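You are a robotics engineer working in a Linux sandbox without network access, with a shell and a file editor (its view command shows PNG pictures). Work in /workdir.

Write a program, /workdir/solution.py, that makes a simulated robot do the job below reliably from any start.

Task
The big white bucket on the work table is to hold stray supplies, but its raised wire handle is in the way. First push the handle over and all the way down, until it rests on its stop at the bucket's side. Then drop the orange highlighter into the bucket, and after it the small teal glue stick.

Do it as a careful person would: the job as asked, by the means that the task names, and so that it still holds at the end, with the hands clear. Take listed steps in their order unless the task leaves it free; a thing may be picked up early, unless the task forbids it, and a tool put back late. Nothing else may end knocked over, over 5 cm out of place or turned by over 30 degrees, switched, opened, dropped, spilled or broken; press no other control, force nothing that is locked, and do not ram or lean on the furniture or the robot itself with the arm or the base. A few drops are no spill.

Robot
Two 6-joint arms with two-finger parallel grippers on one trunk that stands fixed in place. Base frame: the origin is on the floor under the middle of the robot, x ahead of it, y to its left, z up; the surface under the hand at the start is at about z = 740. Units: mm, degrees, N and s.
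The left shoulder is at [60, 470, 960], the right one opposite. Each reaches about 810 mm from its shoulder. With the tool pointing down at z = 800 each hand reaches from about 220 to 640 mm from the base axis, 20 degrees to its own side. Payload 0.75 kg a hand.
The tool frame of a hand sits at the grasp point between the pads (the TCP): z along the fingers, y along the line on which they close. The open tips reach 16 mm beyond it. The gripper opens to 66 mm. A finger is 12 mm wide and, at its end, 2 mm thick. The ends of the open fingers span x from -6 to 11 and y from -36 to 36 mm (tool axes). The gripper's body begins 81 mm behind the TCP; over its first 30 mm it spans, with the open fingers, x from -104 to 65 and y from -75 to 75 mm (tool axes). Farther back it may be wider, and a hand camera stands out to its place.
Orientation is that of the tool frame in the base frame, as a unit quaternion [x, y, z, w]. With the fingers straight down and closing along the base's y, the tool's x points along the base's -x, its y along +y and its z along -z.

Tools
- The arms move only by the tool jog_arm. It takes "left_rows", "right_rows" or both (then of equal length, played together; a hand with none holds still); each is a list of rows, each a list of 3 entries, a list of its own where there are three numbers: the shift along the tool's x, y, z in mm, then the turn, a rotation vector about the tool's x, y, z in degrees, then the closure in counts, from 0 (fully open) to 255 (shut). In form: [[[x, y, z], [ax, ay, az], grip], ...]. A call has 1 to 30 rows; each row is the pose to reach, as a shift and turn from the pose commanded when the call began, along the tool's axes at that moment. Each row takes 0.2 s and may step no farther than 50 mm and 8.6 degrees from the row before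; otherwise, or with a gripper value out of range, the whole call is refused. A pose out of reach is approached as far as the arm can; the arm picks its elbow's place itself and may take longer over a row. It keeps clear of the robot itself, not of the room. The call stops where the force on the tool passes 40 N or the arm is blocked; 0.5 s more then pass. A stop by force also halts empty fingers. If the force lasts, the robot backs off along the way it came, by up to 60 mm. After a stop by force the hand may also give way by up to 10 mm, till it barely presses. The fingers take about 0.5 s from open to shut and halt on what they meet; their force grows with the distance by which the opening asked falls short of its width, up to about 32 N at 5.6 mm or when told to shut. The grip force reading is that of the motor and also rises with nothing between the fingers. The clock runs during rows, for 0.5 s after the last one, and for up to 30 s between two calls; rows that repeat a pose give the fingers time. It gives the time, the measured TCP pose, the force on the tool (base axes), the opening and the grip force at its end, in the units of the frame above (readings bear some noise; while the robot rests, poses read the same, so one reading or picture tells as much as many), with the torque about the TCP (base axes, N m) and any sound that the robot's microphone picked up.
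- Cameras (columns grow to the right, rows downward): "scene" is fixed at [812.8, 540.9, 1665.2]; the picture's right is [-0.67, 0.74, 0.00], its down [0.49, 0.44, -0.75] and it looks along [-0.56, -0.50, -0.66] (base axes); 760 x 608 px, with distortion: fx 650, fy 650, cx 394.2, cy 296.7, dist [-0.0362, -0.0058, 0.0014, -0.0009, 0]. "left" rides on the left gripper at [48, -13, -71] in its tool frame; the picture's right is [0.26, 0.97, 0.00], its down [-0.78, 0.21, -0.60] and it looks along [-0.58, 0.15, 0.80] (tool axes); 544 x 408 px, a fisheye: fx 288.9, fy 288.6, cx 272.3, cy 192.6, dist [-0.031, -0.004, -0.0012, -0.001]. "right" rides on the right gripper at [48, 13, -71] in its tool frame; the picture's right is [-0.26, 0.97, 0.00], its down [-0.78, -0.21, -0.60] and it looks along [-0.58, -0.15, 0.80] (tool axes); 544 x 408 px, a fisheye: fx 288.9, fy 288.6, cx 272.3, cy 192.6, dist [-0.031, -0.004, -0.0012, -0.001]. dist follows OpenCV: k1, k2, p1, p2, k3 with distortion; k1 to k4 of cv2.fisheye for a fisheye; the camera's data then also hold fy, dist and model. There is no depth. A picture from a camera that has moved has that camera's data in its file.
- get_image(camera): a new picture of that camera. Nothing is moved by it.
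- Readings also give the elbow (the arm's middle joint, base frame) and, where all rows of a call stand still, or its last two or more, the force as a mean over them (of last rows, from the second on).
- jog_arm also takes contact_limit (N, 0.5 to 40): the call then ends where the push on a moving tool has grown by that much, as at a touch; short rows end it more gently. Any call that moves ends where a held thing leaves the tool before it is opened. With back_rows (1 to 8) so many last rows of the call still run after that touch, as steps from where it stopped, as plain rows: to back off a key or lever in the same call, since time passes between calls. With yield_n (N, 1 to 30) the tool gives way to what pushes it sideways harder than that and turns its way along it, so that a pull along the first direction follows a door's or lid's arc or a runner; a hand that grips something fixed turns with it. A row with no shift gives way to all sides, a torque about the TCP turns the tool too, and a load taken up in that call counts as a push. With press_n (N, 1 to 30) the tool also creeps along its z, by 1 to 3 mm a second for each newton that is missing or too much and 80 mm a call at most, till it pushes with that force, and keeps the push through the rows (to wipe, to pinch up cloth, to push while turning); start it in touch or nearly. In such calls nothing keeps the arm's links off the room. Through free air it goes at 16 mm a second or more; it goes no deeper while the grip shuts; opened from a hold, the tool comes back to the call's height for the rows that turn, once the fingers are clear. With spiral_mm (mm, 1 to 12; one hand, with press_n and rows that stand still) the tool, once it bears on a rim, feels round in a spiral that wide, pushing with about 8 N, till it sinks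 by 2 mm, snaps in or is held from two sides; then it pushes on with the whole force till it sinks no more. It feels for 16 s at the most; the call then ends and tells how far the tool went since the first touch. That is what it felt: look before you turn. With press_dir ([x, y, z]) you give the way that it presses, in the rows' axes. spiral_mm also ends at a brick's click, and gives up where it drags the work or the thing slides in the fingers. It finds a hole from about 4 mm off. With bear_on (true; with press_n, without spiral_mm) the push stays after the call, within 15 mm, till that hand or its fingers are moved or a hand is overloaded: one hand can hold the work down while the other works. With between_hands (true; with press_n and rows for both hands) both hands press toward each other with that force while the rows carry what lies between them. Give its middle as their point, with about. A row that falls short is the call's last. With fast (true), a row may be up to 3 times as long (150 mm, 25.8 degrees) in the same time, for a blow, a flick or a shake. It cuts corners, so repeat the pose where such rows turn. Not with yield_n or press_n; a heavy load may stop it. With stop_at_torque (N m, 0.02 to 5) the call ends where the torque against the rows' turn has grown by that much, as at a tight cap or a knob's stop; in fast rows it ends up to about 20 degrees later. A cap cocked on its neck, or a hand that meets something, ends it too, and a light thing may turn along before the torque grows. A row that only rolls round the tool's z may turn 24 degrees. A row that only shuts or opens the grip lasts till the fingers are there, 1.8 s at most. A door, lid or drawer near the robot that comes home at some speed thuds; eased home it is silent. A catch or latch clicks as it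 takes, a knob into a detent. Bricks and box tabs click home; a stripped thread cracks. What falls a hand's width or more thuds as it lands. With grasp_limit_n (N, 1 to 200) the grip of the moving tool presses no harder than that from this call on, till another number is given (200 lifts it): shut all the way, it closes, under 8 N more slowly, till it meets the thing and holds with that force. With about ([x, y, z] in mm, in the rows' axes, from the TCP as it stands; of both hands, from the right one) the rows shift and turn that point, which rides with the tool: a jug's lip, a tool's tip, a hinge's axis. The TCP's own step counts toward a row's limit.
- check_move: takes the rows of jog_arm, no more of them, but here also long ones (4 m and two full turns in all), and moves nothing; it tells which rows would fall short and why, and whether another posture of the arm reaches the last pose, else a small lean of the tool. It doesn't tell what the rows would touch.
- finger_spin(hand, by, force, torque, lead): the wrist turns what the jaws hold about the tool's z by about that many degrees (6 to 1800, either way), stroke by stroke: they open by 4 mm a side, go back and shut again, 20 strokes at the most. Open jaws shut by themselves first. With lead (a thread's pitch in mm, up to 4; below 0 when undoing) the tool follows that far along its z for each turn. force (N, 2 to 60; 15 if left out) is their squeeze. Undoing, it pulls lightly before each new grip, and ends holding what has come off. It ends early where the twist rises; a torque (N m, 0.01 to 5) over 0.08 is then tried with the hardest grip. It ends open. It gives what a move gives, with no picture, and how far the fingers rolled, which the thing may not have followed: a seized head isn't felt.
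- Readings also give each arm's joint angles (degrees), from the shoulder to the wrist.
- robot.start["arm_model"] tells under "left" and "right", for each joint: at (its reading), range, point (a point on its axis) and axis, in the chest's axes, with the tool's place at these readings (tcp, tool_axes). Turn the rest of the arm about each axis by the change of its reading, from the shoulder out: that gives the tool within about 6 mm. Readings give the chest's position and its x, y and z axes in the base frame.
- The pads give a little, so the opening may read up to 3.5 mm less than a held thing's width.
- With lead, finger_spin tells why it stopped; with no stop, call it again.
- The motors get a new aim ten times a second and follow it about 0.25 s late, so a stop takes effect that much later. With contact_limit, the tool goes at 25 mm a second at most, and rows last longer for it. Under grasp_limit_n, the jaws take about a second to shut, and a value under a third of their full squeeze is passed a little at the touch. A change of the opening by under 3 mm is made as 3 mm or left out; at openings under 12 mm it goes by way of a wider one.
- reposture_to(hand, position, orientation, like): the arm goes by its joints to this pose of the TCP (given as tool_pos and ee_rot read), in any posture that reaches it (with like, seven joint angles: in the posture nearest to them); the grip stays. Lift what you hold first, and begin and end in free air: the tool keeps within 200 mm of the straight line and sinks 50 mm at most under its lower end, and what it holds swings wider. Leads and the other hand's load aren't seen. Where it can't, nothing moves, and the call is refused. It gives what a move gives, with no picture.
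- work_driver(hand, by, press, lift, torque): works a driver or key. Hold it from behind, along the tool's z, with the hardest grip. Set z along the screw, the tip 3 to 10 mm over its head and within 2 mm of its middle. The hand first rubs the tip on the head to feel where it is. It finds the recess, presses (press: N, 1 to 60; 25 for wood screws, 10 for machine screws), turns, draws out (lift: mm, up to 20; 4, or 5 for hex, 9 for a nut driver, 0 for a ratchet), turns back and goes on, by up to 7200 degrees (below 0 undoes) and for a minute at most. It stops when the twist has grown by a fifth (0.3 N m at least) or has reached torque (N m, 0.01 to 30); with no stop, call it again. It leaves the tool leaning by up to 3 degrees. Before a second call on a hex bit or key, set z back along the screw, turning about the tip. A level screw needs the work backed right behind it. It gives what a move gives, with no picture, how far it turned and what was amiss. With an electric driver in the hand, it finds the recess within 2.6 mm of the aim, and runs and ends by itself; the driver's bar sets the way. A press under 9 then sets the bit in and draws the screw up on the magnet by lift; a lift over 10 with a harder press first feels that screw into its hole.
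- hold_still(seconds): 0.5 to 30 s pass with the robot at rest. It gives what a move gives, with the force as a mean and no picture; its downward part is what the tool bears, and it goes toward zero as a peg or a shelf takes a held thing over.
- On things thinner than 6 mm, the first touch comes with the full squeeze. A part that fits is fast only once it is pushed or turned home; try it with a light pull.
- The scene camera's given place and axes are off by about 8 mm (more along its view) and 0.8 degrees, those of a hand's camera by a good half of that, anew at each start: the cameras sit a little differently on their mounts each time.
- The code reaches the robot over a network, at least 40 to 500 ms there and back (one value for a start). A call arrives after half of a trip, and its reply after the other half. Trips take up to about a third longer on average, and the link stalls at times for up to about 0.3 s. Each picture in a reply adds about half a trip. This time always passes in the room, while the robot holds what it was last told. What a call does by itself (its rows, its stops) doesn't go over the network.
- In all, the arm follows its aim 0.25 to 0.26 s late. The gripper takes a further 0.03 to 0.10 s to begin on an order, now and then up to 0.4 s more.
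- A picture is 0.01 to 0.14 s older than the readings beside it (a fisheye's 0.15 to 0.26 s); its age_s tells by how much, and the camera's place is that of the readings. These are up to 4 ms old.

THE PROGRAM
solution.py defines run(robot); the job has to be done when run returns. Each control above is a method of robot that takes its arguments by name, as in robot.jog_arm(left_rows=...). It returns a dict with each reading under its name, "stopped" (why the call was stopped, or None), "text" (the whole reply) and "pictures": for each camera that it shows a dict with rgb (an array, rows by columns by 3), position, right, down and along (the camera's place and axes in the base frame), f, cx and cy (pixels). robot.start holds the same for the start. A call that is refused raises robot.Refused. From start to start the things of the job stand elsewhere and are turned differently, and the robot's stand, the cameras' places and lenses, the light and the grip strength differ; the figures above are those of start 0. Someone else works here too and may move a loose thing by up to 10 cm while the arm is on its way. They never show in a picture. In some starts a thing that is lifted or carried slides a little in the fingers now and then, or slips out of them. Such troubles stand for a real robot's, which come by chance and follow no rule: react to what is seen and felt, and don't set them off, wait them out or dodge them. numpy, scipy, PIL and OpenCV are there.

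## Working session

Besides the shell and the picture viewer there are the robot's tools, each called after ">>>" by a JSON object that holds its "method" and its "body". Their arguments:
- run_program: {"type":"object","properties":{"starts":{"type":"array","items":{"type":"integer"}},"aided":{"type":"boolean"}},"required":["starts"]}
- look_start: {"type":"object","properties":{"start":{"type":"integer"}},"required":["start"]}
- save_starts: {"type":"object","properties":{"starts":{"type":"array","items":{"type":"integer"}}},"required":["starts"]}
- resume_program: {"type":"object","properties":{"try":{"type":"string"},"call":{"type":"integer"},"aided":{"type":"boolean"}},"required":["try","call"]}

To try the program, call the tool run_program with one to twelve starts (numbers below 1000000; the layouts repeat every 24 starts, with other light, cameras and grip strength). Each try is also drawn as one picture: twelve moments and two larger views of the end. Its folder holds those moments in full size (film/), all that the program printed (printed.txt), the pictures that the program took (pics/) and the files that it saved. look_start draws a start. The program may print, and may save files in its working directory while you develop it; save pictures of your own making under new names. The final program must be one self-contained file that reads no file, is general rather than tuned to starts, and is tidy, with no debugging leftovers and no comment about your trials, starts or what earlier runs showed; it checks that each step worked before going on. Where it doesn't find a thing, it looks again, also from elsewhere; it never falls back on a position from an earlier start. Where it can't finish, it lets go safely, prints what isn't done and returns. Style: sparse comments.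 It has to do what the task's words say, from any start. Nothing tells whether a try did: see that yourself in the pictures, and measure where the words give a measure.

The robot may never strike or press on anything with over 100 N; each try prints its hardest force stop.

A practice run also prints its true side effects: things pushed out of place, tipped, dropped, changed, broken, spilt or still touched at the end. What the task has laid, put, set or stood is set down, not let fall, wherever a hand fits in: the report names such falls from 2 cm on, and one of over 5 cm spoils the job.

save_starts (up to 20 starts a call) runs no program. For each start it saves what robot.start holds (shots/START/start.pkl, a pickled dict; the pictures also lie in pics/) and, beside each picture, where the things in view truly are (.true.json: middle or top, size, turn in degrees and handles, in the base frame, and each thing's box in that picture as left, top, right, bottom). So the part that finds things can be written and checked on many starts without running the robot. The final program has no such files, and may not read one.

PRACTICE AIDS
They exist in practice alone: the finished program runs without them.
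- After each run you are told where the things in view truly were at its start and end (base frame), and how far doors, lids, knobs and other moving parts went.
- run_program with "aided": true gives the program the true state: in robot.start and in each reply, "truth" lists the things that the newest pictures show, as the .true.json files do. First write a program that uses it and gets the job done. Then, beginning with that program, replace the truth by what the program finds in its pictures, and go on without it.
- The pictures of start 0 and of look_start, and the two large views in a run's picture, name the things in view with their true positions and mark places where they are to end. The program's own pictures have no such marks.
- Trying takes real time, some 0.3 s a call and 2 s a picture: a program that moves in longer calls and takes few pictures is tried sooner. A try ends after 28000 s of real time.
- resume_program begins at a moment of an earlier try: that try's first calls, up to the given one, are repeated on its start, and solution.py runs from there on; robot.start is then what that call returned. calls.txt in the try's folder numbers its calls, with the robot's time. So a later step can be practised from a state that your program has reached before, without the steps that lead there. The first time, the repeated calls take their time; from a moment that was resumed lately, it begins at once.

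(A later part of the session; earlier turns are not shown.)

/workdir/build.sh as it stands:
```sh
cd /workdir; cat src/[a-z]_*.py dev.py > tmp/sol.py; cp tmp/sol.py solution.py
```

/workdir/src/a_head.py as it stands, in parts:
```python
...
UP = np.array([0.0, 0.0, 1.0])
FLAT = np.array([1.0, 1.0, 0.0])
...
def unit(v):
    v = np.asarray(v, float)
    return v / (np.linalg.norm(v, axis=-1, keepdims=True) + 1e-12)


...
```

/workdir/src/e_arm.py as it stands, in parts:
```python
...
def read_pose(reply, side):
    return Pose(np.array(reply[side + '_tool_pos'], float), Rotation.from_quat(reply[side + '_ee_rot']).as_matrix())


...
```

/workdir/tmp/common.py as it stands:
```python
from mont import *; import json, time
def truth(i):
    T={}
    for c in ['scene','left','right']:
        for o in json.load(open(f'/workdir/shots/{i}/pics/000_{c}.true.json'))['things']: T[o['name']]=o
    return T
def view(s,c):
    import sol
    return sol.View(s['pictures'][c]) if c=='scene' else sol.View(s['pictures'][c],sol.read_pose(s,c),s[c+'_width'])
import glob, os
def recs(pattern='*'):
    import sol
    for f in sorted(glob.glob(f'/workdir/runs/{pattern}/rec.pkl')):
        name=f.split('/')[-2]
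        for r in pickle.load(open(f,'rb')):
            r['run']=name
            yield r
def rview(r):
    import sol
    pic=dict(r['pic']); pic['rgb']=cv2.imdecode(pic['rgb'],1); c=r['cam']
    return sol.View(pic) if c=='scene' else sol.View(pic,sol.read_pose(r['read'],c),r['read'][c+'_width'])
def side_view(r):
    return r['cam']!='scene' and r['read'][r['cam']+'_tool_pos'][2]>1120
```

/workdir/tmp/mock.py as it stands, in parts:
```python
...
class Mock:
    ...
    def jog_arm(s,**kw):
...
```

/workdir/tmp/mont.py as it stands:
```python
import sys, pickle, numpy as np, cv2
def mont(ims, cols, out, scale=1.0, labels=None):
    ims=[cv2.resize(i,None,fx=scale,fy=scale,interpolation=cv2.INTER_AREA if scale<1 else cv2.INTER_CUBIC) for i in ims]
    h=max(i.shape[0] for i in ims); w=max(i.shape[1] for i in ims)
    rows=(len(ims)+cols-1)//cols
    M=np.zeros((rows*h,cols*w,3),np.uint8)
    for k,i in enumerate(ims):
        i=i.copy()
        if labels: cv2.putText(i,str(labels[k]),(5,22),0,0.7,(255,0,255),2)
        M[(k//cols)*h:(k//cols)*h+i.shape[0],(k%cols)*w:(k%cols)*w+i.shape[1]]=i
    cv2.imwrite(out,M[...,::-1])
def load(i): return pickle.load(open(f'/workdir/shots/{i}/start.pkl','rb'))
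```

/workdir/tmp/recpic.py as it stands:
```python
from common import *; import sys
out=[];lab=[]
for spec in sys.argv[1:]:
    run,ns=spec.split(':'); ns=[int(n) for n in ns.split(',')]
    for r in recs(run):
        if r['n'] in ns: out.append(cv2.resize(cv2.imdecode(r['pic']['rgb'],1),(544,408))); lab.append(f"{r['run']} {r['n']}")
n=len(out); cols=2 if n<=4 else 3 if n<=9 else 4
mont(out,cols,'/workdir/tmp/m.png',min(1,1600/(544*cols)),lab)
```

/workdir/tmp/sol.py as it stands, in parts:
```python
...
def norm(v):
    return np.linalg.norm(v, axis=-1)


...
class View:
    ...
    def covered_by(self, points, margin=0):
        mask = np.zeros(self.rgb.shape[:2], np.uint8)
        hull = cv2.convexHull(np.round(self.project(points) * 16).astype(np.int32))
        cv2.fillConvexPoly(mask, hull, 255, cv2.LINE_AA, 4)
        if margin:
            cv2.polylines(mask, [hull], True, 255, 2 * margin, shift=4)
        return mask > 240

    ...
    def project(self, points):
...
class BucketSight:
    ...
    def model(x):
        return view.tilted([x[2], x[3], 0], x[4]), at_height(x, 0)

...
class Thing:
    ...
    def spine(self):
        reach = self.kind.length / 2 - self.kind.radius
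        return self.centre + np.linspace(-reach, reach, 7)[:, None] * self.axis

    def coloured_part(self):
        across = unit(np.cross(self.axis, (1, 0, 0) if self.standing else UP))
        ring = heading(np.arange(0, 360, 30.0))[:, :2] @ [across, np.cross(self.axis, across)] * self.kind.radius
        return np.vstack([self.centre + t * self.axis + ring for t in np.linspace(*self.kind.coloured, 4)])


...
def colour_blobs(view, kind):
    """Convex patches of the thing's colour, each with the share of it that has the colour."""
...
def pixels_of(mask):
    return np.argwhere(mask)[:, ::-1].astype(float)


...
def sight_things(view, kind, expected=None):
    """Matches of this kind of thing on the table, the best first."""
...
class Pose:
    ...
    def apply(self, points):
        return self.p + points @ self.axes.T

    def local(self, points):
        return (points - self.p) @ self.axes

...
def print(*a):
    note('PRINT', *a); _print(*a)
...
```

```bash
cd /workdir && for s in 5 23; do echo == $s; head -40 runs/016_start$s/log.txt | grep -E "^\[" | cut -c1-330; done; echo == 6; grep -v angles runs/016_start6/log.txt | cut -c1-260
```

```text
== 5
[2 0s] study [463.66, -133.55, 0.0] 120.0 12 0.74 [0.69]
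[5 6s] study [469.57, -145.31, 0.0] 120.0 30 0.72 [0.69, 0.79]
[5 6s] push left [469.57, -145.31, 0.0] 120.0 [510.18, -52.98, 1059.01] 41.89 [-47.07, 45.75, 47.04, -16.23, 28.46, 18.8]
[10 23s] track [(False, 0.71, [0.0, 0.0, 0.0])]
[17 31s] track [(True, 0.42, [7.0, 28.0, 0.0]), (False, 0.7, [1.0, 1.0, 0.0])]
[20 38s] track [(False, 0.72, [1.0, 3.0, 0.0])]
[25 49s] track [(True, 0.67, [-6.0, -9.0, 0.0]), (False, 0.64, [1.0, 4.0, 0.0])]
[25 49s] angles [0.42, 0.47, 0.51, 0.56, 0.37, 0.29, 0.24, 0.25, 0.25, 0.26, 0.28, 0.37, 0.21, 0.24, 0.18, 0.2, 0.22, 0.25, 0.27, 0.24, 0.25, 0.21, 0.26, 0.3, 0.3] [95.0, 95.0, 96.0, 94.0, 92.0, 91.0, 90.0, 90.0, 92.0, 95.0, 96.0, 96.0, 94.0, 96.0, 95.0, 94.0, 93.0, 95.0, 95.0, 95.0, 93.0, 93.0, 94.0, 95.0, 95.0]
[26 49s] study [464.19, -130.87, 0.0] 122.0 4 0.59 [0.62]
[30 61s] study [464.85, -129.08, 0.0] 112.0 23 0.54 [0.62, 0.76]
[30 61s] Traceback (most recent call last):
[30 61s] cpu 11.21
== 23
[2 0s] study [422.87, -133.27, 0.0] 134.0 30 0.88 [0.79]
[6 8s] study [414.52, -145.22, 0.0] 132.0 68 0.87 [0.79, 0.68]
[6 8s] push left [414.52, -145.22, 0.0] 132.0 [428.77, -46.75, 1057.16] 45.91 [-52.27, 36.95, 56.61, -11.71, 37.39, -44.66]
[12 31s] track [(True, 0.34, [-18.0, -6.0, 0.0]), (False, 0.41, [0.0, -2.0, 0.0])]
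[18 40s] track [(True, 0.39, [-6.0, -11.0, 0.0]), (False, 0.65, [-1.0, 1.0, 0.0])]
[21 48s] track [(False, 0.87, [0.0, 0.0, 0.0])]
[27 63s] track [(True, 0.68, [-13.0, -30.0, 0.0]), (False, 0.9, [0.0, -0.0, 0.0])]
[27 63s] angles [0.46, 0.48, 0.59, 0.64, 0.61, 0.58, 0.33, 0.27, 0.37, 0.39, 0.35, 0.35, 0.29, 0.22, 0.21, 0.24, 0.24, 0.26, 0.33, 0.35, 0.27, 0.24, 0.28, 0.25, 0.32] [50.0, 50.0, 49.0, 50.0, 49.0, 49.0, 53.0, 67.0, 70.0, 72.0, 73.0, 71.0, 71.0, 72.0, 74.0, 76.0, 78.0, 79.0, 82.0, 83.0, 85.0, 86.0, 88.0, 89.0, 91.0]
[28 63s] study [423.25, -133.32, 0.0] 350.0 -17 0.33 [0.89]
[33 80s] study [416.53, -144.76, 0.0] 42.0 -14 0.43 [0.89, 0.9]
[37 91s] study [416.27, -147.86, 0.0] 42.0 7 0.37 [0.89, 0.9, 0.69]
[40 98s] study [415.19, -150.39, 0.0] 138.0 84 0.44 [0.89, 0.9, 0.69, 0.8]
[44 109s] study [415.4, -151.22, 0.0] 42.0 13 0.41 [0.89, 0.9, 0.69, 0.8, 0.93]
[44 109s] Traceback (most recent call last):
[44 109s] cpu 15.32
== 6
[2 0s] study [451.47, -198.06, 0.0] 54.0 19 0.77 [0.89]
[7 12s] study [446.08, -200.54, 0.0] 58.0 44 0.79 [0.89, 0.63]
[7 12s] push right [446.08, -200.54, 0.0] 58.0 [493.3, -277.01, 1072.15] 46.74 [22.21, 28.37, 54.02, 4.28, 88.58, -25.24]
[11 24s] track [(False, 0.94, [0.0, -1.0, 0.0])]
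[18 32s] track [(False, 0.94, [0.0, -1.0, 0.0])]
[21 39s] track [(False, 0.92, [0.0, -2.0, 0.0])]
[26 48s] track [(True, 0.7, [-17.0, 11.0, 0.0]), (False, 0.89, [0.0, -2.0, 0.0])]
[27 48s] track [(False, 0.89, [0.0, -2.0, 0.0])]
[27 48s] found [393.1 115.7 748.5] ax -113 L m0.85 err [16.1 -4.3  0.5]
[30 58s] resight orange highlighter [383.1 119.6 748.5] ax 69 L m0.83 err [ 6.1 -0.4  0.5]
[30 58s] grasp right [68.69, 25.0, 0.0, -39.0] 131
[35 64s] resight orange highlighter [376.  122.7 748.5] ax 69 L m0.90 err [-1.   2.7  0.5]
[38 66s] resight orange highlighter [376.3 124.2 748.5] ax 69 L m0.90 err [-0.7  4.2  0.5]
[39 68s] first [-2.65, -3.01, -2.48] [0.28, 3.02, -2.82]
[40 69s] down [-0.15, 0.99, -0.28] [0.43, 2.03, -2.54]
[42 70s] resight orange highlighter [375.1 126.8 748.5] ax 69 L m0.87 err [-1.9  6.8  0.5]
[42 70s] offset [3.33, 1.51, 9.28]
[43 73s] sunk 12.1
[44 75s] sunk 0.0
[44 75s] touch [1.71, 0.58, -2.28] [-0.87, 1.13, -4.64] [-8.2, -14.3, 9.6]
[45 77s] width 14.8
[46 79s] PRINT Looking again: the orange highlighter slipped out of the fingers
[47 80s] STOPPED stopped in row 1 (right hand): the held thing left the tool; the commanded pose is now the measured one [359.1, 83.2, 809.2] [3.2, 6.4, 0.9] 21.4 [60.4, 51.9, 0.0, 58.4, 5.2, 47.8, -11.9]
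[48 80s] track [(False, 0.79, [2.0, -4.0, 0.0])]
[48 80s] found [384.1  98.4 748.5] ax -112 L m0.90 err [16.1 -4.6 -0.5]
[52 86s] resight orange highlighter [375.9 101.4 748.5] ax 70 L m0.83 err [ 7.9 -1.6 -0.5]
[52 86s] grasp right [69.89, 25.0, 0.0, -19.5] 122
[56 92s] resight orange highlighter None
[56 92s] PRINT Looking again: the orange highlighter is not where it was seen
[58 94s] track [(False, 0.81, [0.0, -2.0, 0.0])]
[58 94s] found [287.8 101.4 748.5] ax 106 L m0.84 err [14.8 -6.6  0.5]
[62 100s] resight orange highlighter [279.5 104.1 748.5] ax 109 L m0.89 err [ 6.5 -3.9  0.5]
[62 100s] grasp right [108.9, 25.0, 0.0, 0.0] 0
[66 105s] resight orange highlighter [275.2 105.6 748.5] ax 110 L m0.90 err [ 2.2 -2.4  0.5]
[67 107s] first [1.29, 1.89, -1.78] [-4.41, -2.96, -10.02]
[67 107s] down [1.29, 1.89, -1.78] [-4.41, -2.96, -10.02]
[69 108s] resight orange highlighter [273.1 104.4 748.5] ax 111 L m0.80 err [ 0.1 -3.6  0.5]
[69 108s] offset [4.52, 4.09, 5.89]
[73 114s] sunk 13.0
[74 116s] sunk 0.4
[74 116s] touch [1.95, 4.71, -5.28] [-2.86, -1.4, 9.43] [-9.0, -18.6, 9.4]
[75 118s] width 14.5
[80 127s] track [(False, 0.83, [1.0, -2.0, 0.0])]
[85 133s] track [(False, 0.54, [-0.0, -2.0, 0.0])]
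[85 133s] drop right [34.41, 35.72, 61.08, 0.0, 83.2, -0.51] [0.0, -2.0, 958.0] [-2.42, -0.08, 966.19]
[86 136s] TEXT heard: thud
[91 141s] track [(False, 0.67, [0.0, -1.0, 0.0])]
[91 141s] found [337.2 242.1 788.5] ax 0 S m0.73 err [11.2 -7.9  0.5]
[95 151s] resight teal glue stick [321.9 247.9 788.5] ax 0 S m0.76 err [-4.1 -2.1  0.5]
[95 151s] grasp left [-40.31, 0.0, 0.0, 0.0] 10
[99 156s] resight teal glue stick [323.7 248.8 788.5] ax 0 S m0.70 err [-2.3 -1.2  0.5]
[100 158s] first [4.13, -4.29, 4.2] [-2.93, 1.77, -3.6]
[101 159s] down [-0.77, -0.09, -1.4] [-2.16, 1.86, -2.2]
[103 160s] resight teal glue stick [323.9 251.  788.5] ax 0 S m0.73 err [-2.1  1.   0.5]
[103 160s] offset [0.32, 2.36, -1.79]
[104 162s] width 23.5
[109 172s] track [(True, 0.35, [1.0, -3.0, 0.0]), (False, 0.48, [-0.0, -1.0, 0.0])]
[113 176s] track [(True, 0.54, [0.0, -9.0, 0.0])]
[113 176s] drop left [-60.25, 58.11, 23.97, 0.24, 37.92, -0.28] [-10.0, 20.0, 1050.0] [-9.87, 19.92, 1047.94]
[114 179s] TEXT heard: thud
[115 180s] STOPPED stopped in row 4 (left hand): the force on the tool passed its limit at 40 N (the readings are from after the  [428.2, -163.7, 1053.8] [-16.6, 28.8, -6.0] 0.0 [60.0, 47.0, 0.0, 37.1, -0.9, 35.1, 0.2]
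[116 182s] STOPPED stopped in row 4 (left hand): the force on the tool passed its limit at 40 N (the readings are from after the  [431.8, -160.6, 1056.1] [-15.3, 27.4, -5.1] 0.0 [59.7, 45.3, 0.0, 41.1, -1.5, 30.9, 0.8]
[122 199s] PRINT Done
[122 199s] cpu 21.75
```

```bash
cd /workdir && echo == 15; grep -v angles runs/016_start15/log.txt | head -60 | cut -c1-240;  echo == 9; grep -v -E "angles|track" runs/016_start9/log.txt | cut -c1-240; cd tmp; python recpic.py 016_start5:24,25 016_start23:26,27
```

```text
== 15
[2 0s] study [521.22, -155.98, 0.0] 56.0 9 0.88 [0.72]
[5 7s] study [513.57, -156.38, 0.0] 56.0 31 0.81 [0.72, 0.73]
[5 7s] push right [513.57, -156.38, 0.0] 56.0 [562.17, -229.76, 1073.95] 46.67 [20.87, 33.16, 50.91, 14.05, 69.3, -28.89]
[9 18s] track [(False, 0.59, [-0.0, 0.0, 0.0])]
[15 26s] track [(False, 0.35, [-0.0, 0.0, 0.0])]
[18 35s] track [(False, 0.79, [0.0, -0.0, 0.0])]
[23 45s] track [(True, 0.73, [-16.0, 15.0, 0.0]), (False, 0.73, [1.0, 3.0, 0.0])]
[24 45s] track [(False, 0.74, [1.0, 3.0, 0.0])]
[24 45s] found [246.6 132.1 748.5] ax 141 L m0.82 err [ 2.6 -2.9  0.5]
[27 54s] resight orange highlighter [238.2 125.4 748.5] ax 140 L m0.89 err [-5.8 -9.6  0.5]
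[27 54s] grasp right [320.11, -12.0, -10.0, 39.0] 0
[31 64s] resight orange highlighter [235.6 138.6 748.5] ax 142 L m0.93 err [-8.4  3.6  0.5]
[35 68s] resight orange highlighter [235.6 137.6 748.5] ax 143 L m0.91 err [-8.4  2.6  0.5]
[36 70s] first [-0.73, -0.02, 1.01] [-2.5, 5.0, 5.79]
[36 70s] down [-0.73, -0.02, 1.01] [-2.5, 5.0, 5.79]
[38 72s] resight orange highlighter [237.9 136.5 748.5] ax 143 L m0.92 err [-6.1  1.5  0.5]
[38 72s] offset [-5.1, -0.47, 8.93]
[40 76s] sunk 10.6
[41 79s] sunk 0.1
[41 79s] touch [-0.64, 2.65, 0.25] [-3.9, 2.7, 5.29] [-4.3, -11.7, 9.4]
[42 81s] width 14.6
[48 93s] track [(False, 0.71, [0.0, -0.0, 0.0])]
[52 99s] track [(False, 0.41, [0.0, -1.0, 0.0])]
[52 99s] drop right [35.14, 43.13, 51.14, -0.19, 65.73, 0.54] [3.0, -6.0, 945.0] [-0.44, -0.69, 940.41]
[53 103s] TEXT heard: thud
[59 114s] track [(False, 0.56, [0.0, -0.0, 0.0])]
[62 125s] found [389.4 236.7 788.5] ax 0 S m0.74 err [  8.4 -10.3   0.5]
[65 131s] resight teal glue stick [374.3 260.1 788.5] ax 0 S m0.70 err [-6.7 13.1  0.5]
[65 131s] grasp left [-33.76, 0.0, 0.0, 0.0] 26
[70 137s] resight teal glue stick [372.9 256.5 788.5] ax 0 S m0.75 err [-8.1  9.5  0.5]
[71 140s] first [1.47, 1.67, 0.3] [-3.48, -1.54, -3.2]
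[71 140s] down [1.47, 1.67, 0.3] [-3.48, -1.54, -3.2]
[73 141s] resight teal glue stick [374.4 252.9 788.5] ax 0 S m0.82 err [-6.6  5.9  0.5]
[73 141s] offset [-3.27, -4.31, -0.23]
[75 145s] width 18.2
[80 155s] track [(False, 0.76, [0.0, -1.0, 0.0])]
[84 160s] track [(True, 0.49, [-1.0, 13.0, 0.0]), (False, 0.74, [0.0, -1.0, 0.0])]
[84 160s] drop left [-54.1, 57.5, 25.1, 0.0, 37.4, -0.01] [-12.0, 2.0, 1064.0] [-12.04, 20.68, 1047.2]
[85 164s] TEXT heard: thud
[86 166s] STOPPED stopped in row 4 (left hand): the force on the tool passed its limit at 40 N (the readings are from after the  [491.4, -118.4, 1056.0] [-19.0, 26.6, -7.5] 0.0 [53.9, 45.5, 0.0, 39.8, -0.8, 33.7, 0.3]
[93 184s] track [(False, 0.47, [0.0, -0.0, 0.0])]
[96 194s] found None
[130 266s] PRINT Looking again: the teal glue stick was not found
[131 266s] track [(False, 0.73, [1.0, 2.0, 0.0])]
[133 272s] found None
[165 347s] PRINT Looking again: the teal glue stick was not found
[166 347s] track [(False, 0.78, [0.0, -0.0, 0.0])]
[168 354s] found None
[199 434s] PRINT Looking again: the teal glue stick was not found
[200 434s] track [(False, 0.76, [1.0, 2.0, 0.0])]
[202 440s] found None
[235 528s] PRINT Looking again: the teal glue stick was not found
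[236 528s] track [(False, 0.79, [0.0, -0.0, 0.0])]
[238 535s] found None
[271 619s] PRINT Looking again: the teal glue stick was not found
[272 619s] track [(False, 0.79, [1.0, -0.0, 0.0])]
[274 625s] found None
[306 701s] PRINT Looking again: the teal glue stick was not found
[307 701s] track [(False, 0.72, [1.0, 1.0, 0.0])]
[309 706s] found None
== 9
[2 0s] study [470.79, -348.4, 0.0] 134.0 -22 0.88 [0.83]
[6 9s] study [475.51, -360.16, 0.0] 132.0 -47 0.79 [0.83, 0.87]
[6 9s] push right [475.51, -360.16, 0.0] 312.0 [418.85, -412.09, 1079.76] 50.89 [7.07, 5.9, 81.78, 3.88, 83.11, -22.91]
[26 54s] found [296.2 -93.1 748.5] ax 106 L m0.75 err [-19.8  11.9   0.5]
[29 66s] resight orange highlighter [ 308.8 -103.1  748.5] ax 104 L m0.88 err [-7.2  1.9  0.5]
[29 66s] grasp right [103.7, 0.0, 0.0, 0.0] 0
[34 75s] resight orange highlighter None
[34 75s] PRINT Looking again: the orange highlighter is not where it was seen
[36 78s] found [307.2   1.6 748.5] ax 104 L m0.75 err [-19.8  10.6  -0.5]
[40 86s] resight orange highlighter [320.1  -5.6 748.5] ax 101 L m0.89 err [-6.9  3.4 -0.5]
[40 86s] grasp right [101.43, 0.0, 0.0, 0.0] 0
[45 93s] resight orange highlighter [321.6  -9.  748.5] ax 101 L m0.94 err [-5.4 -0.  -0.5]
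[46 96s] first [0.91, 0.22, 1.1] [-2.35, -1.3, -4.3]
[46 96s] down [0.91, 0.22, 1.1] [-2.35, -1.3, -4.3]
[48 97s] resight orange highlighter [321.8 -10.5 748.5] ax 101 L m0.86 err [-5.2 -1.5 -0.5]
[48 97s] offset [1.36, 0.89, 10.49]
[49 101s] sunk 11.3
[50 104s] sunk 0.0
[50 104s] touch [1.03, 0.65, -0.8] [-2.55, -1.0, -5.7] [0.6, 1.1, 9.7]
[51 106s] width 14.4
[61 123s] drop right [15.12, 26.68, 74.97, -0.0, 78.35, 0.3] [-14.0, 8.0, 958.0] [-2.26, 0.01, 962.85]
[62 127s] TEXT heard: thud
[67 133s] found [407.5 136.8 788.5] ax 0 S m0.69 err [-19.5   7.8   0.5]
[71 145s] resight teal glue stick [421.8 131.1 788.5] ax 0 S m0.64 err [-5.2  2.1  0.5]
[71 145s] grasp left [-58.13, 0.0, 0.0, 0.0] 123
[77 154s] resight teal glue stick [423.4 133.5 788.5] ax 0 S m0.64 err [-3.6  4.5  0.5]
[78 158s] first [3.54, -4.48, 24.3] [-1.68, 0.85, -3.1]
[78 158s] down [3.54, -4.48, 24.3] [-1.68, 0.85, -3.1]
[78 158s] PRINT Looking again: something keeps the fingers from the teal glue stick
[80 160s] found [407.8 136.6 788.5] ax 0 S m0.74 err [-19.2   7.6   0.5]
[84 168s] resight teal glue stick [421.3 137.  788.5] ax 0 S m0.88 err [-5.7  8.   0.5]
[84 168s] grasp left [-27.67, 0.0, 0.0, 0.0] 89
[88 174s] resight teal glue stick [422.5 133.1 788.5] ax 0 S m0.63 err [-4.5  4.1  0.5]
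[89 177s] first [3.06, -0.34, 3.3] [-2.67, -1.06, -2.6]
[90 178s] down [1.16, 0.96, -1.0] [-3.83, -2.02, -1.6]
[92 180s] resight teal glue stick [432.3 135.5 788.5] ax 0 S m0.60 err [5.3 6.5 0.5]
[92 180s] offset [-7.24, 5.34, -1.47]
[95 185s] width 23.9
[100 195s] sunk 19.7
[101 198s] sunk 13.5
[102 201s] sunk 0.0
[102 201s] set down [290.36, 79.85, 811.7] [1.54, -3.05, 0.6]
[106 211s] found [274.   77.7 788.5] ax 0 S m0.76 err [-18.    6.7   0.5]
[109 220s] resight teal glue stick [287.1  64.5 788.5] ax 0 S m0.79 err [-4.9 -6.5  0.5]
[109 220s] grasp right [66.99, 10.0, 0.0, 0.0] 0
[113 226s] resight teal glue stick [286.3  69.8 788.5] ax 0 S m0.76 err [-5.7 -1.2  0.5]
[114 230s] first [4.18, 2.37, 4.0] [-3.2, -1.06, -3.9]
[117 233s] down [-0.92, -0.43, 0.4] [-1.44, 4.42, 8.6]
[119 234s] resight teal glue stick [284.1  66.8 788.5] ax 0 S m0.50 err [-7.9 -4.2  0.5]
[119 234s] offset [3.26, 0.04, 0.27]
[120 237s] width 23.6
[131 256s] drop right [14.88, 27.72, 73.45, -0.0, 78.84, 0.06] [-6.0, 8.0, 944.0] [-2.04, -0.26, 943.6]
[132 261s] TEXT heard: thud
[137 272s] PRINT Done
[137 272s] cpu 23.43
```

View /workdir/tmp/m.png

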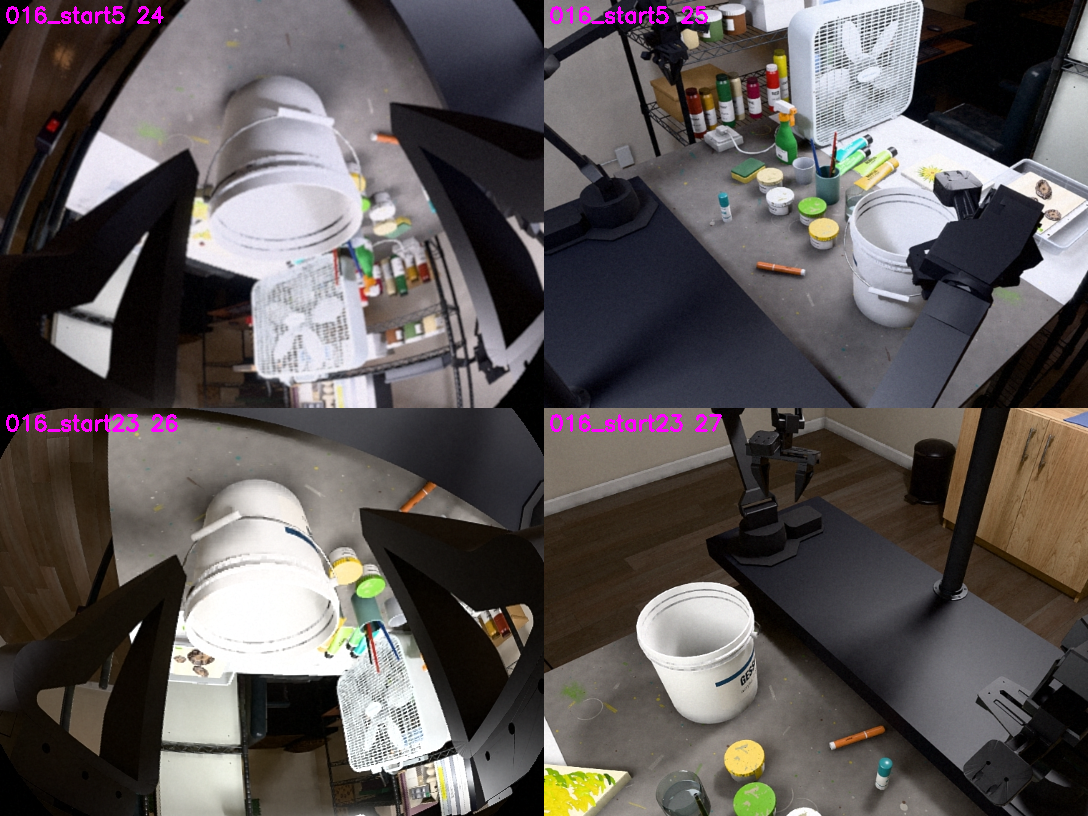

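```bash
cd /workdir/tmp; python - <<'E'
from common import *
print([(r['n'],r['cam'][0], r['truth']['glue stick']['centre']) for r in recs('016_start15') if 70<r['n']<140])
E
python recpic.py 016_start15:73,79,83,84,92,93,100,135,170 
```

```text
[(73, 'l', [381.0, 247.0, 788.0]), (79, 'l', [500.0, -138.0, 1112.0]), (80, 's', [500.0, -138.0, 1112.0]), (83, 'l', [501.0, -140.0, 1064.0]), (84, 's', [501.0, -140.0, 1064.0]), (92, 'r', [510.0, -170.0, 792.0]), (93, 's', [510.0, -170.0, 792.0]), (96, 's', [510.0, -170.0, 792.0]), (100, 'r', [510.0, -170.0, 792.0]), (104, 'r', [510.0, -170.0, 792.0]), (107, 'r', [510.0, -170.0, 792.0]), (112, 'l', [510.0, -170.0, 792.0]), (116, 'r', [510.0, -170.0, 792.0]), (120, 'l', [510.0, -170.0, 792.0]), (123, 'l', [510.0, -170.0, 792.0]), (126, 'l', [510.0, -170.0, 792.0]), (130, 'r', [510.0, -170.0, 792.0]), (131, 's', [510.0, -170.0, 792.0]), (133, 's', [510.0, -170.0, 792.0]), (137, 'r', [510.0, -170.0, 792.0])]
```

View /workdir/tmp/m.png

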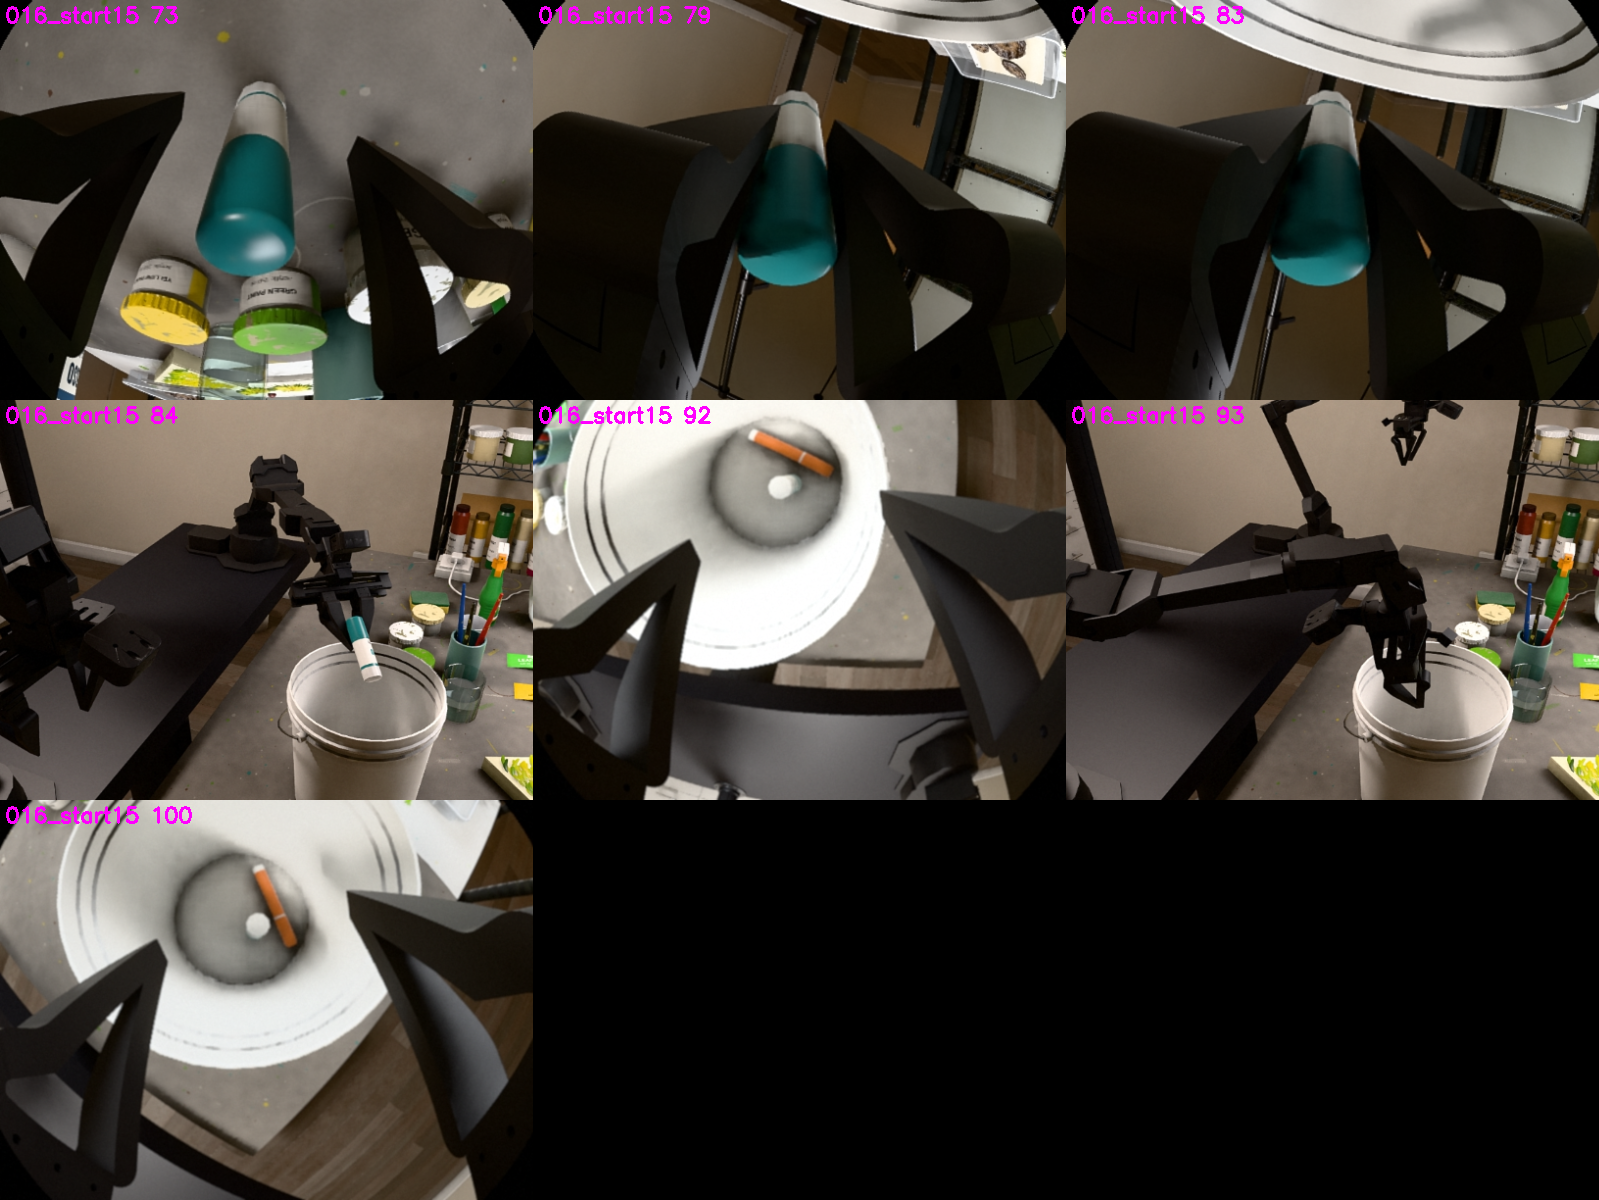

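```bash
cd /workdir && cat src/a_head.py src/b_view.py src/c_bucket.py src/d_things.py src/e_arm.py > solution.py && cat >> solution.py <<'E'
def run(robot):
    np.set_printoptions(precision=1, suppress=True)
    P = read_pose(robot.start, 'left')
    back = -P.axes[:, 2] * FLAT
    step = (unit(back) * 0.8 + UP * 0.6) @ P.axes
    for sign, size in ((1, 3), (-1, 3), (1, 6), (-1, 6), (1, 12), (-1, 12)):
        for _ in range(2):
            n = 24 // size
            r = robot.jog_arm(left_rows=[[(sign * size * i * step).tolist(), [0, 0, 0], 0] for i in range(1, n + 1)])
            print(sign * size, r['left_tool_pos'], r['left_contact_force'], r['left_joint angles'][3], r['stopped'] and r['stopped'][:60])
E
```

```text
(no output)
```

>>> {"method": "resume_program", "body": {"try": "016_start6", "call": 114}}

```text
start 6: the program ran to its end; ended at 196 s after 12 calls; force stops 4, the hardest at 40 N; side effects: bucket is still touched; picture: runs/017_start6/film.png
truly, at the start (base frame, mm): lower bucket bail middle [444.0, -203.0, 1086.0], turned to 120.0 degrees (shut 0.0, open 120.0); highlighter middle [377.0, 120.0, 748.0], turned 66.0 degrees; gesso bucket middle [444.0, -203.0, 869.0], turned -124.0 degrees; glue stick middle [326.0, 250.0, 788.0], turned -51.0 degrees; small spray bottle trigger middle [630.0, 424.0, 920.0], turned to -0.0 degrees (shut 0.0, open 20.0)
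truly, at the end (base frame, mm): lower bucket bail middle [348.0, -147.0, 894.0], turned to -0.0 degrees (shut 0.0, open 120.0); highlighter middle [392.0, -165.0, 752.0], turned 52.0 degrees; gesso bucket middle [443.0, -205.0, 869.0], turned -121.0 degrees; glue stick middle [458.0, -174.0, 757.0], turned 66.0 degrees; yellow paint pot lid middle [465.0, 70.0, 789.0], turned -90.0 degrees; yellow paint pot middle [465.0, 70.0, 766.0], turned -90.0 degrees; rinsing jar middle [600.0, 80.0, 790.0], turned 0.0 degrees; green paint pot lid middle [500.0, 162.0, 789.0], turned -90.0 degrees; green paint pot middle [500.0, 162.0, 766.0], turned -90.0 degrees; small brush middle [590.0, 183.0, 855.0], turned -10.0 degrees; triangular painting middle [761.0, -117.0, 757.0], turned 0.0 degrees; softbox plug middle [460.0, -456.0, 630.0], turned 0.0 degrees
truly, parts that move: lower bucket bail turns from 0 (shut) to 120 (open) degrees: 120 at the start, -0 to 120 on the way, -0 at the end; small spray bottle trigger turns from 0 (shut) to 20 (open) degrees: -0 at the start, -0 to -0 on the way, -0 at the end; softbox switch turns from -9 (shut) to 9 (open) degrees: 9 at the start, 9 to 9 on the way, 9 at the end
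3 [424.0, -161.2, 1031.0] [-14.9, 26.1, -7.3] 37.6 stopped in row 5 (left hand): the force on the tool passed i
3 [422.5, -157.6, 1018.1] [-15.0, 26.0, -6.6] 40.7 stopped in row 5 (left hand): the force on the tool passed i
-3 [431.4, -172.6, 1006.4] [-18.3, 32.0, -6.1] 28.7 None
-3 [436.4, -180.3, 997.0] [-7.5, 12.5, 0.5] 15.4 None
6 [430.2, -169.8, 985.5] [-17.3, 31.6, -5.1] 32.6 stopped in row 4 (left hand): the force on the tool passed i
6 [423.0, -157.1, 972.8] [-2.3, 4.1, -1.2] 42.0 stopped in row 4 (left hand): the force on the tool passed i
-6 [431.1, -170.6, 971.7] [-17.9, 31.0, -1.4] 32.1 None
-6 [437.7, -181.8, 972.8] [-4.1, 8.0, 9.9] 13.5 None
12 [430.7, -170.3, 971.2] [17.4, -28.7, 10.1] 32.7 None
12 [419.7, -153.7, 968.6] [17.9, -30.6, 4.6] 44.8 None
-12 [426.6, -165.7, 972.5] [-17.7, 32.5, -2.5] 36.8 None
-12 [435.8, -182.2, 972.2] [-6.3, 12.4, 7.8] 15.0 None
```

```bash
cd /workdir && sh build.sh && cd tmp && cat > t21.py <<'E'
from common import *; import sol
np.set_printoptions(precision=1,suppress=True,linewidth=200)
G=sol.GLUE_STICK
for r in recs('0[01][4568]*'):
    if r['cam']=='scene' or r['n']>140: continue
    c=r['cam']; P=sol.read_pose(r['read'],c); tr=r['truth'].get('glue stick')
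    if not tr or np.linalg.norm(P.p-tr['centre'])>130 or P.p[2]>900: continue
    v=rview(r); ts=sol.sight_things(v,G,np.array(tr['centre']))
    if not ts: print(r['run'],r['n'],None); continue
    t=ts[0]; model=v.covered_by(t.coloured_part())
    blob=max((b for b,_ in sol.colour_blobs(v,G)),key=lambda b:(b&model).sum())
    ends=v.project(t.spine()[[0,-1]]); d=sol.unit(ends[1]-ends[0]); n=np.array([-d[1],d[0]])
    wb,wm=np.ptp(sol.pixels_of(blob)@n),np.ptp(sol.pixels_of(model)@n)
    cap=t.centre+np.mean(G.coloured)*t.axis; ray=cap-v.position; rng=np.linalg.norm(ray)
    k1=wm/wb; k2=np.sqrt(model.sum()/blob.sum())
    print(r['run'],r['n'],c[0],'w',r['read'][c+'_width'],'z',P.p[2].round(),'rng %.0f'%rng,'m %.2f'%t.match,'local',P.local(t.centre),'by width',(ray*(k1-1))@P.axes,'by area',(ray*(k2-1))@P.axes)
E
python t21.py
```

```text
005_start0 46 None
005_start0 51 None
005_start0 95 l w 65.5 z 882.0 rng 146 m 0.70 local [-3.9 -4.4 93.8] by width [ 3.5 -0.6 -9.1] by area [ 1.4 -0.2 -3.8]
005_start0 99 l w 65.5 z 810.0 rng 83 m 0.67 local [-4.   1.2 21.5] by width [ 6.9 -1.8 -8.4] by area [ 5.8 -1.5 -7.1]
005_start0 115 r w 65.5 z 885.0 rng 148 m 0.64 local [-6.8 -1.  96.4] by width [-5.7 -1.4 14.6] by area [-6.  -1.5 15.4]
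005_start0 122 r w 65.5 z 814.0 rng 83 m 0.44 local [-0.9 -0.2 25.7] by width [-9.1 -2.4 12.7] by area [-7.5 -2.  10.5]
006_start1 70 r w 66.0 z 884.0 rng 134 m 0.80 local [32.5  1.9 89.7] by width [-1.4 -0.6  7.7] by area [-1.6 -0.6  8.4]
006_start1 74 r w 66.0 z 811.0 rng 73 m 0.42 local [15.4  4.5 18.5] by width [-10.6  -1.9  15.2] by area [-8.4 -1.5 12.1]
006_start12 76 l w 66.0 z 881.0 rng 154 m 0.61 local [-16.7  25.   92.4] by width [  4.9  -2.8 -10.2] by area [ 1.9 -1.1 -4. ]
006_start12 80 l w 66.0 z 885.0 rng 146 m 0.63 local [ 0.7 -6.4 96.3] by width [  4.9  -0.6 -14.2] by area [  4.   -0.5 -11.6]
006_start12 93 l w 66.0 z 881.0 rng 154 m 0.56 local [-18.5  24.8  92.3] by width [  5.1  -2.9 -10.3] by area [-0.1  0.1  0.3]
006_start12 98 l w 66.0 z 881.0 rng 143 m 0.63 local [-0.3 -7.  92.7] by width [  5.1  -0.6 -14.1] by area [  4.1  -0.5 -11.4]
006_start12 112 l w 66.0 z 883.0 rng 154 m 0.61 local [-14.9  22.   94.5] by width [  4.8  -2.7 -10.6] by area [ 2.4 -1.4 -5.3]
006_start12 117 l w 66.0 z 881.0 rng 144 m 0.63 local [-3.  -4.1 92.7] by width [  5.1  -0.9 -13.5] by area [  4.3  -0.7 -11.4]
006_start12 130 l w 66.0 z 881.0 rng 153 m 0.57 local [-17.6  25.1  91.8] by width [  5.   -2.9 -10.2] by area [ 0.8 -0.4 -1.6]
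006_start12 133 l w 66.0 z 886.0 rng 148 m 0.63 local [-0.1 -3.2 97.3] by width [  4.8  -0.9 -13.8] by area [  4.   -0.8 -11.5]
006_start18 102 l w 65.8 z 882.0 rng 144 m 0.71 local [-1.   0.8 93.2] by width [ 0.9 -0.3 -2.6] by area [ 0.5 -0.1 -1.5]
006_start18 108 l w 65.8 z 811.0 rng 83 m 0.85 local [-4.   1.6 22. ] by width [ 0.1 -0.  -0.1] by area [ 0.7 -0.2 -0.8]
006_start18 125 r w 65.8 z 882.0 rng 143 m 0.63 local [-0.1  1.5 93.1] by width [-2.8 -0.7  7.9] by area [-4.6 -1.1 13. ]
006_start18 129 r w 65.8 z 810.0 rng 78 m 0.68 local [ 2.2  1.8 21. ] by width [-7.8 -2.  10.7] by area [-6.6 -1.7  9. ]
006_start2 31 None
006_start2 83 l w 66.0 z 884.0 rng 147 m 0.68 local [-4.2 -3.9 94.9] by width [ 3.  -0.5 -7.8] by area [ 2.  -0.4 -5.4]
006_start2 87 l w 66.0 z 810.0 rng 84 m 0.68 local [-5.7  1.9 21.9] by width [ 6.9 -1.9 -8.2] by area [ 6.2 -1.7 -7.4]
006_start2 104 r w 65.6 z 883.0 rng 145 m 0.68 local [ 1.2 -2.8 94.8] by width [ 0.9  0.3 -2.7] by area [-0.9 -0.3  2.7]
006_start2 108 r w 65.6 z 809.0 rng 80 m 0.87 local [-0.3 -0.2 20.9] by width [ 0.1  0.  -0.1] by area [-0.6 -0.2  0.7]
006_start7 30 None
006_start7 48 None
006_start7 60 None
006_start7 74 None
006_start7 86 None
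006_start7 100 None
006_start7 112 None
006_start7 125 None
008_start12 68 l w 58.8 z 884.0 rng 152 m 0.60 local [-35.8  -4.1  88.9] by width [  5.7  -0.6 -10.1] by area [  7.8  -0.8 -14. ]
008_start12 72 l w 58.8 z 811.0 rng 83 m 0.53 local [-13.3   1.5  19.1] by width [  9.3  -2.4 -11. ] by area [ 8.3 -2.2 -9.9]
008_start17 75 l w 58.6 z 883.0 rng 144 m 0.62 local [-2.4  0.3 94.8] by width [-3.6  0.9  9.7] by area [-5.2  1.3 14.1]
008_start17 79 l w 58.6 z 811.0 rng 77 m 0.61 local [ 5.2  3.2 22.6] by width [-9.8  3.5 14.6] by area [-8.6  3.1 12.8]
008_start3 71 l w 59.0 z 882.0 rng 140 m 0.63 local [11.3 -5.4 93.5] by width [-0.1  0.   0.2] by area [-3.1  0.6 11.2]
008_start3 75 l w 59.0 z 883.0 rng 145 m 0.69 local [ 0.6  0.8 94.1] by width [-0.6  0.2  1.7] by area [-3.8  1.1 10.7]
008_start3 79 l w 59.0 z 812.0 rng 79 m 0.75 local [ 7.2  3.3 23.5] by width [-7.5  3.  11.7] by area [-4.9  1.9  7.7]
008_start7 29 None
008_start7 32 None
008_start7 103 l w 58.4 z 881.0 rng 141 m 0.78 local [14.3  4.5 91.9] by width [ 1.4 -0.7 -5. ] by area [ 1.5 -0.7 -5.2]
008_start7 106 l w 58.4 z 811.0 rng 85 m 0.88 local [-0.1  0.5 23.2] by width [ 1.8 -0.5 -2.2] by area [ 1.  -0.3 -1.3]
016_start10 68 l w 58.9 z 883.0 rng 146 m 0.76 local [-3.7  1.8 94.2] by width [-1.3  0.4  3.4] by area [-1.5  0.4  4. ]
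016_start10 72 l w 58.9 z 810.0 rng 81 m 0.78 local [-1.   0.9 21.3] by width [-5.6  1.6  7.2] by area [-3.8  1.1  4.9]
016_start10 90 r w 58.6 z 880.0 rng 135 m 0.81 local [28.4  2.4 87.5] by width [ 0.8  0.3 -3.4] by area [ 0.4  0.1 -1.6]
016_start10 94 r w 58.6 z 809.0 rng 83 m 0.37 local [ 6.  -0.4 20. ] by width [ 1.9  0.5 -2.2] by area [ 1.7  0.4 -2. ]
016_start15 70 l w 59.0 z 882.0 rng 144 m 0.75 local [-0.9 -5.  93.5] by width [ 0.2 -0.  -0.6] by area [ 0.2 -0.  -0.5]
016_start15 73 l w 59.0 z 812.0 rng 83 m 0.82 local [-3.3 -4.5 23.3] by width [ 0.7 -0.1 -0.8] by area [ 0.7 -0.1 -0.9]
016_start16 32 None
016_start16 75 r w 59.2 z 883.0 rng 134 m 0.82 local [32.2  2.9 88.7] by width [-0.2 -0.1  1.1] by area [-0.1 -0.   0.6]
016_start16 79 None
016_start16 89 r w 59.2 z 882.0 rng 129 m 0.80 local [44.7  4.1 82.4] by width [-0.1 -0.   0.7] by area [-0.1 -0.   0.4]
016_start16 93 r w 59.2 z 811.0 rng 84 m 0.36 local [10.4  1.2 20. ] by width [-1.  -0.2  1.3] by area [ 0.2  0.  -0.2]
016_start22 71 l w 58.5 z 886.0 rng 146 m 0.66 local [ 5.6 -5.9 97.4] by width [-1.1  0.2  3.6] by area [-2.9  0.5  9.4]
016_start22 75 l w 58.5 z 810.0 rng 78 m 0.76 local [ 3.6 -8.1 21.8] by width [-2.8  0.3  4.1] by area [-3.5  0.4  5. ]
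016_start6 99 l w 58.9 z 882.0 rng 146 m 0.70 local [-4.2  0.4 93.9] by width [-0.9  0.2  2.4] by area [-1.4  0.3  3.6]
016_start6 103 l w 58.9 z 810.0 rng 82 m 0.73 local [ 0.3  2.3 21.7] by width [-1.2  0.4  1.6] by area [-1.4  0.4  1.9]
016_start9 77 l w 58.9 z 885.0 rng 148 m 0.64 local [-2.7  1.7 96.8] by width [  4.4  -1.3 -12.3] by area [ 2.4 -0.7 -6.7]
016_start9 88 l w 58.9 z 882.0 rng 146 m 0.63 local [-3.9 -4.5 93.8] by width [  5.8  -1.  -15. ] by area [ 3.6 -0.6 -9.3]
016_start9 92 l w 58.9 z 810.0 rng 87 m 0.60 local [-7.2  5.2 22. ] by width [ 7.9 -2.6 -9.1] by area [  8.8  -2.9 -10.1]
016_start9 113 r w 58.5 z 883.0 rng 142 m 0.76 local [10.3  3.1 94. ] by width [-2.7 -0.7  8.6] by area [-3.2 -0.8 10.2]
016_start9 119 r w 58.5 z 813.0 rng 80 m 0.50 local [ 7.1  0.2 23.5] by width [-8.6 -2.6 12.4] by area [-6.9 -2.1  9.9]
```

```bash
cd /workdir/tmp && cat > t22.py <<'E'
from common import *; import sol
out=[]
for run,n in (('016_start15',65),('016_start9',71),('016_start15',27),('016_start9',29)):
    r=[r for r in recs(run) if r['n']==n][0]; v=rview(r); c=r['cam']; P=sol.read_pose(r['read'],c); w=r['read'][c+'_width']
    im=(255*(v.rgb/255.)**0.6).astype(np.uint8); im=cv2.resize(im,None,fx=1.5,fy=1.5)
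    for s in (1,-1):
        for p,col in (((6,s*w/2,16),(255,0,0)),((-6,s*w/2,16),(0,0,255)),((6,s*w/2,-10),(255,255,0)),((-6,s*w/2,-10),(0,255,255))):
            cv2.circle(im,tuple(np.round(v.project(P.apply(np.array(p,float)))*1.5).astype(int)),3,col,-1)
    out.append(im); print(c,w,P.local(v.position))
mont(out,2,'m.png',1)
E
python t22.py
```

```text
left 66.0 [ 48.8 -12.8 -70.5]
left 66.1 [ 48.4 -13.2 -71.4]
right 66.0 [ 47.9  11.6 -70.4]
right 65.7 [ 47.3  13.  -70.8]
```

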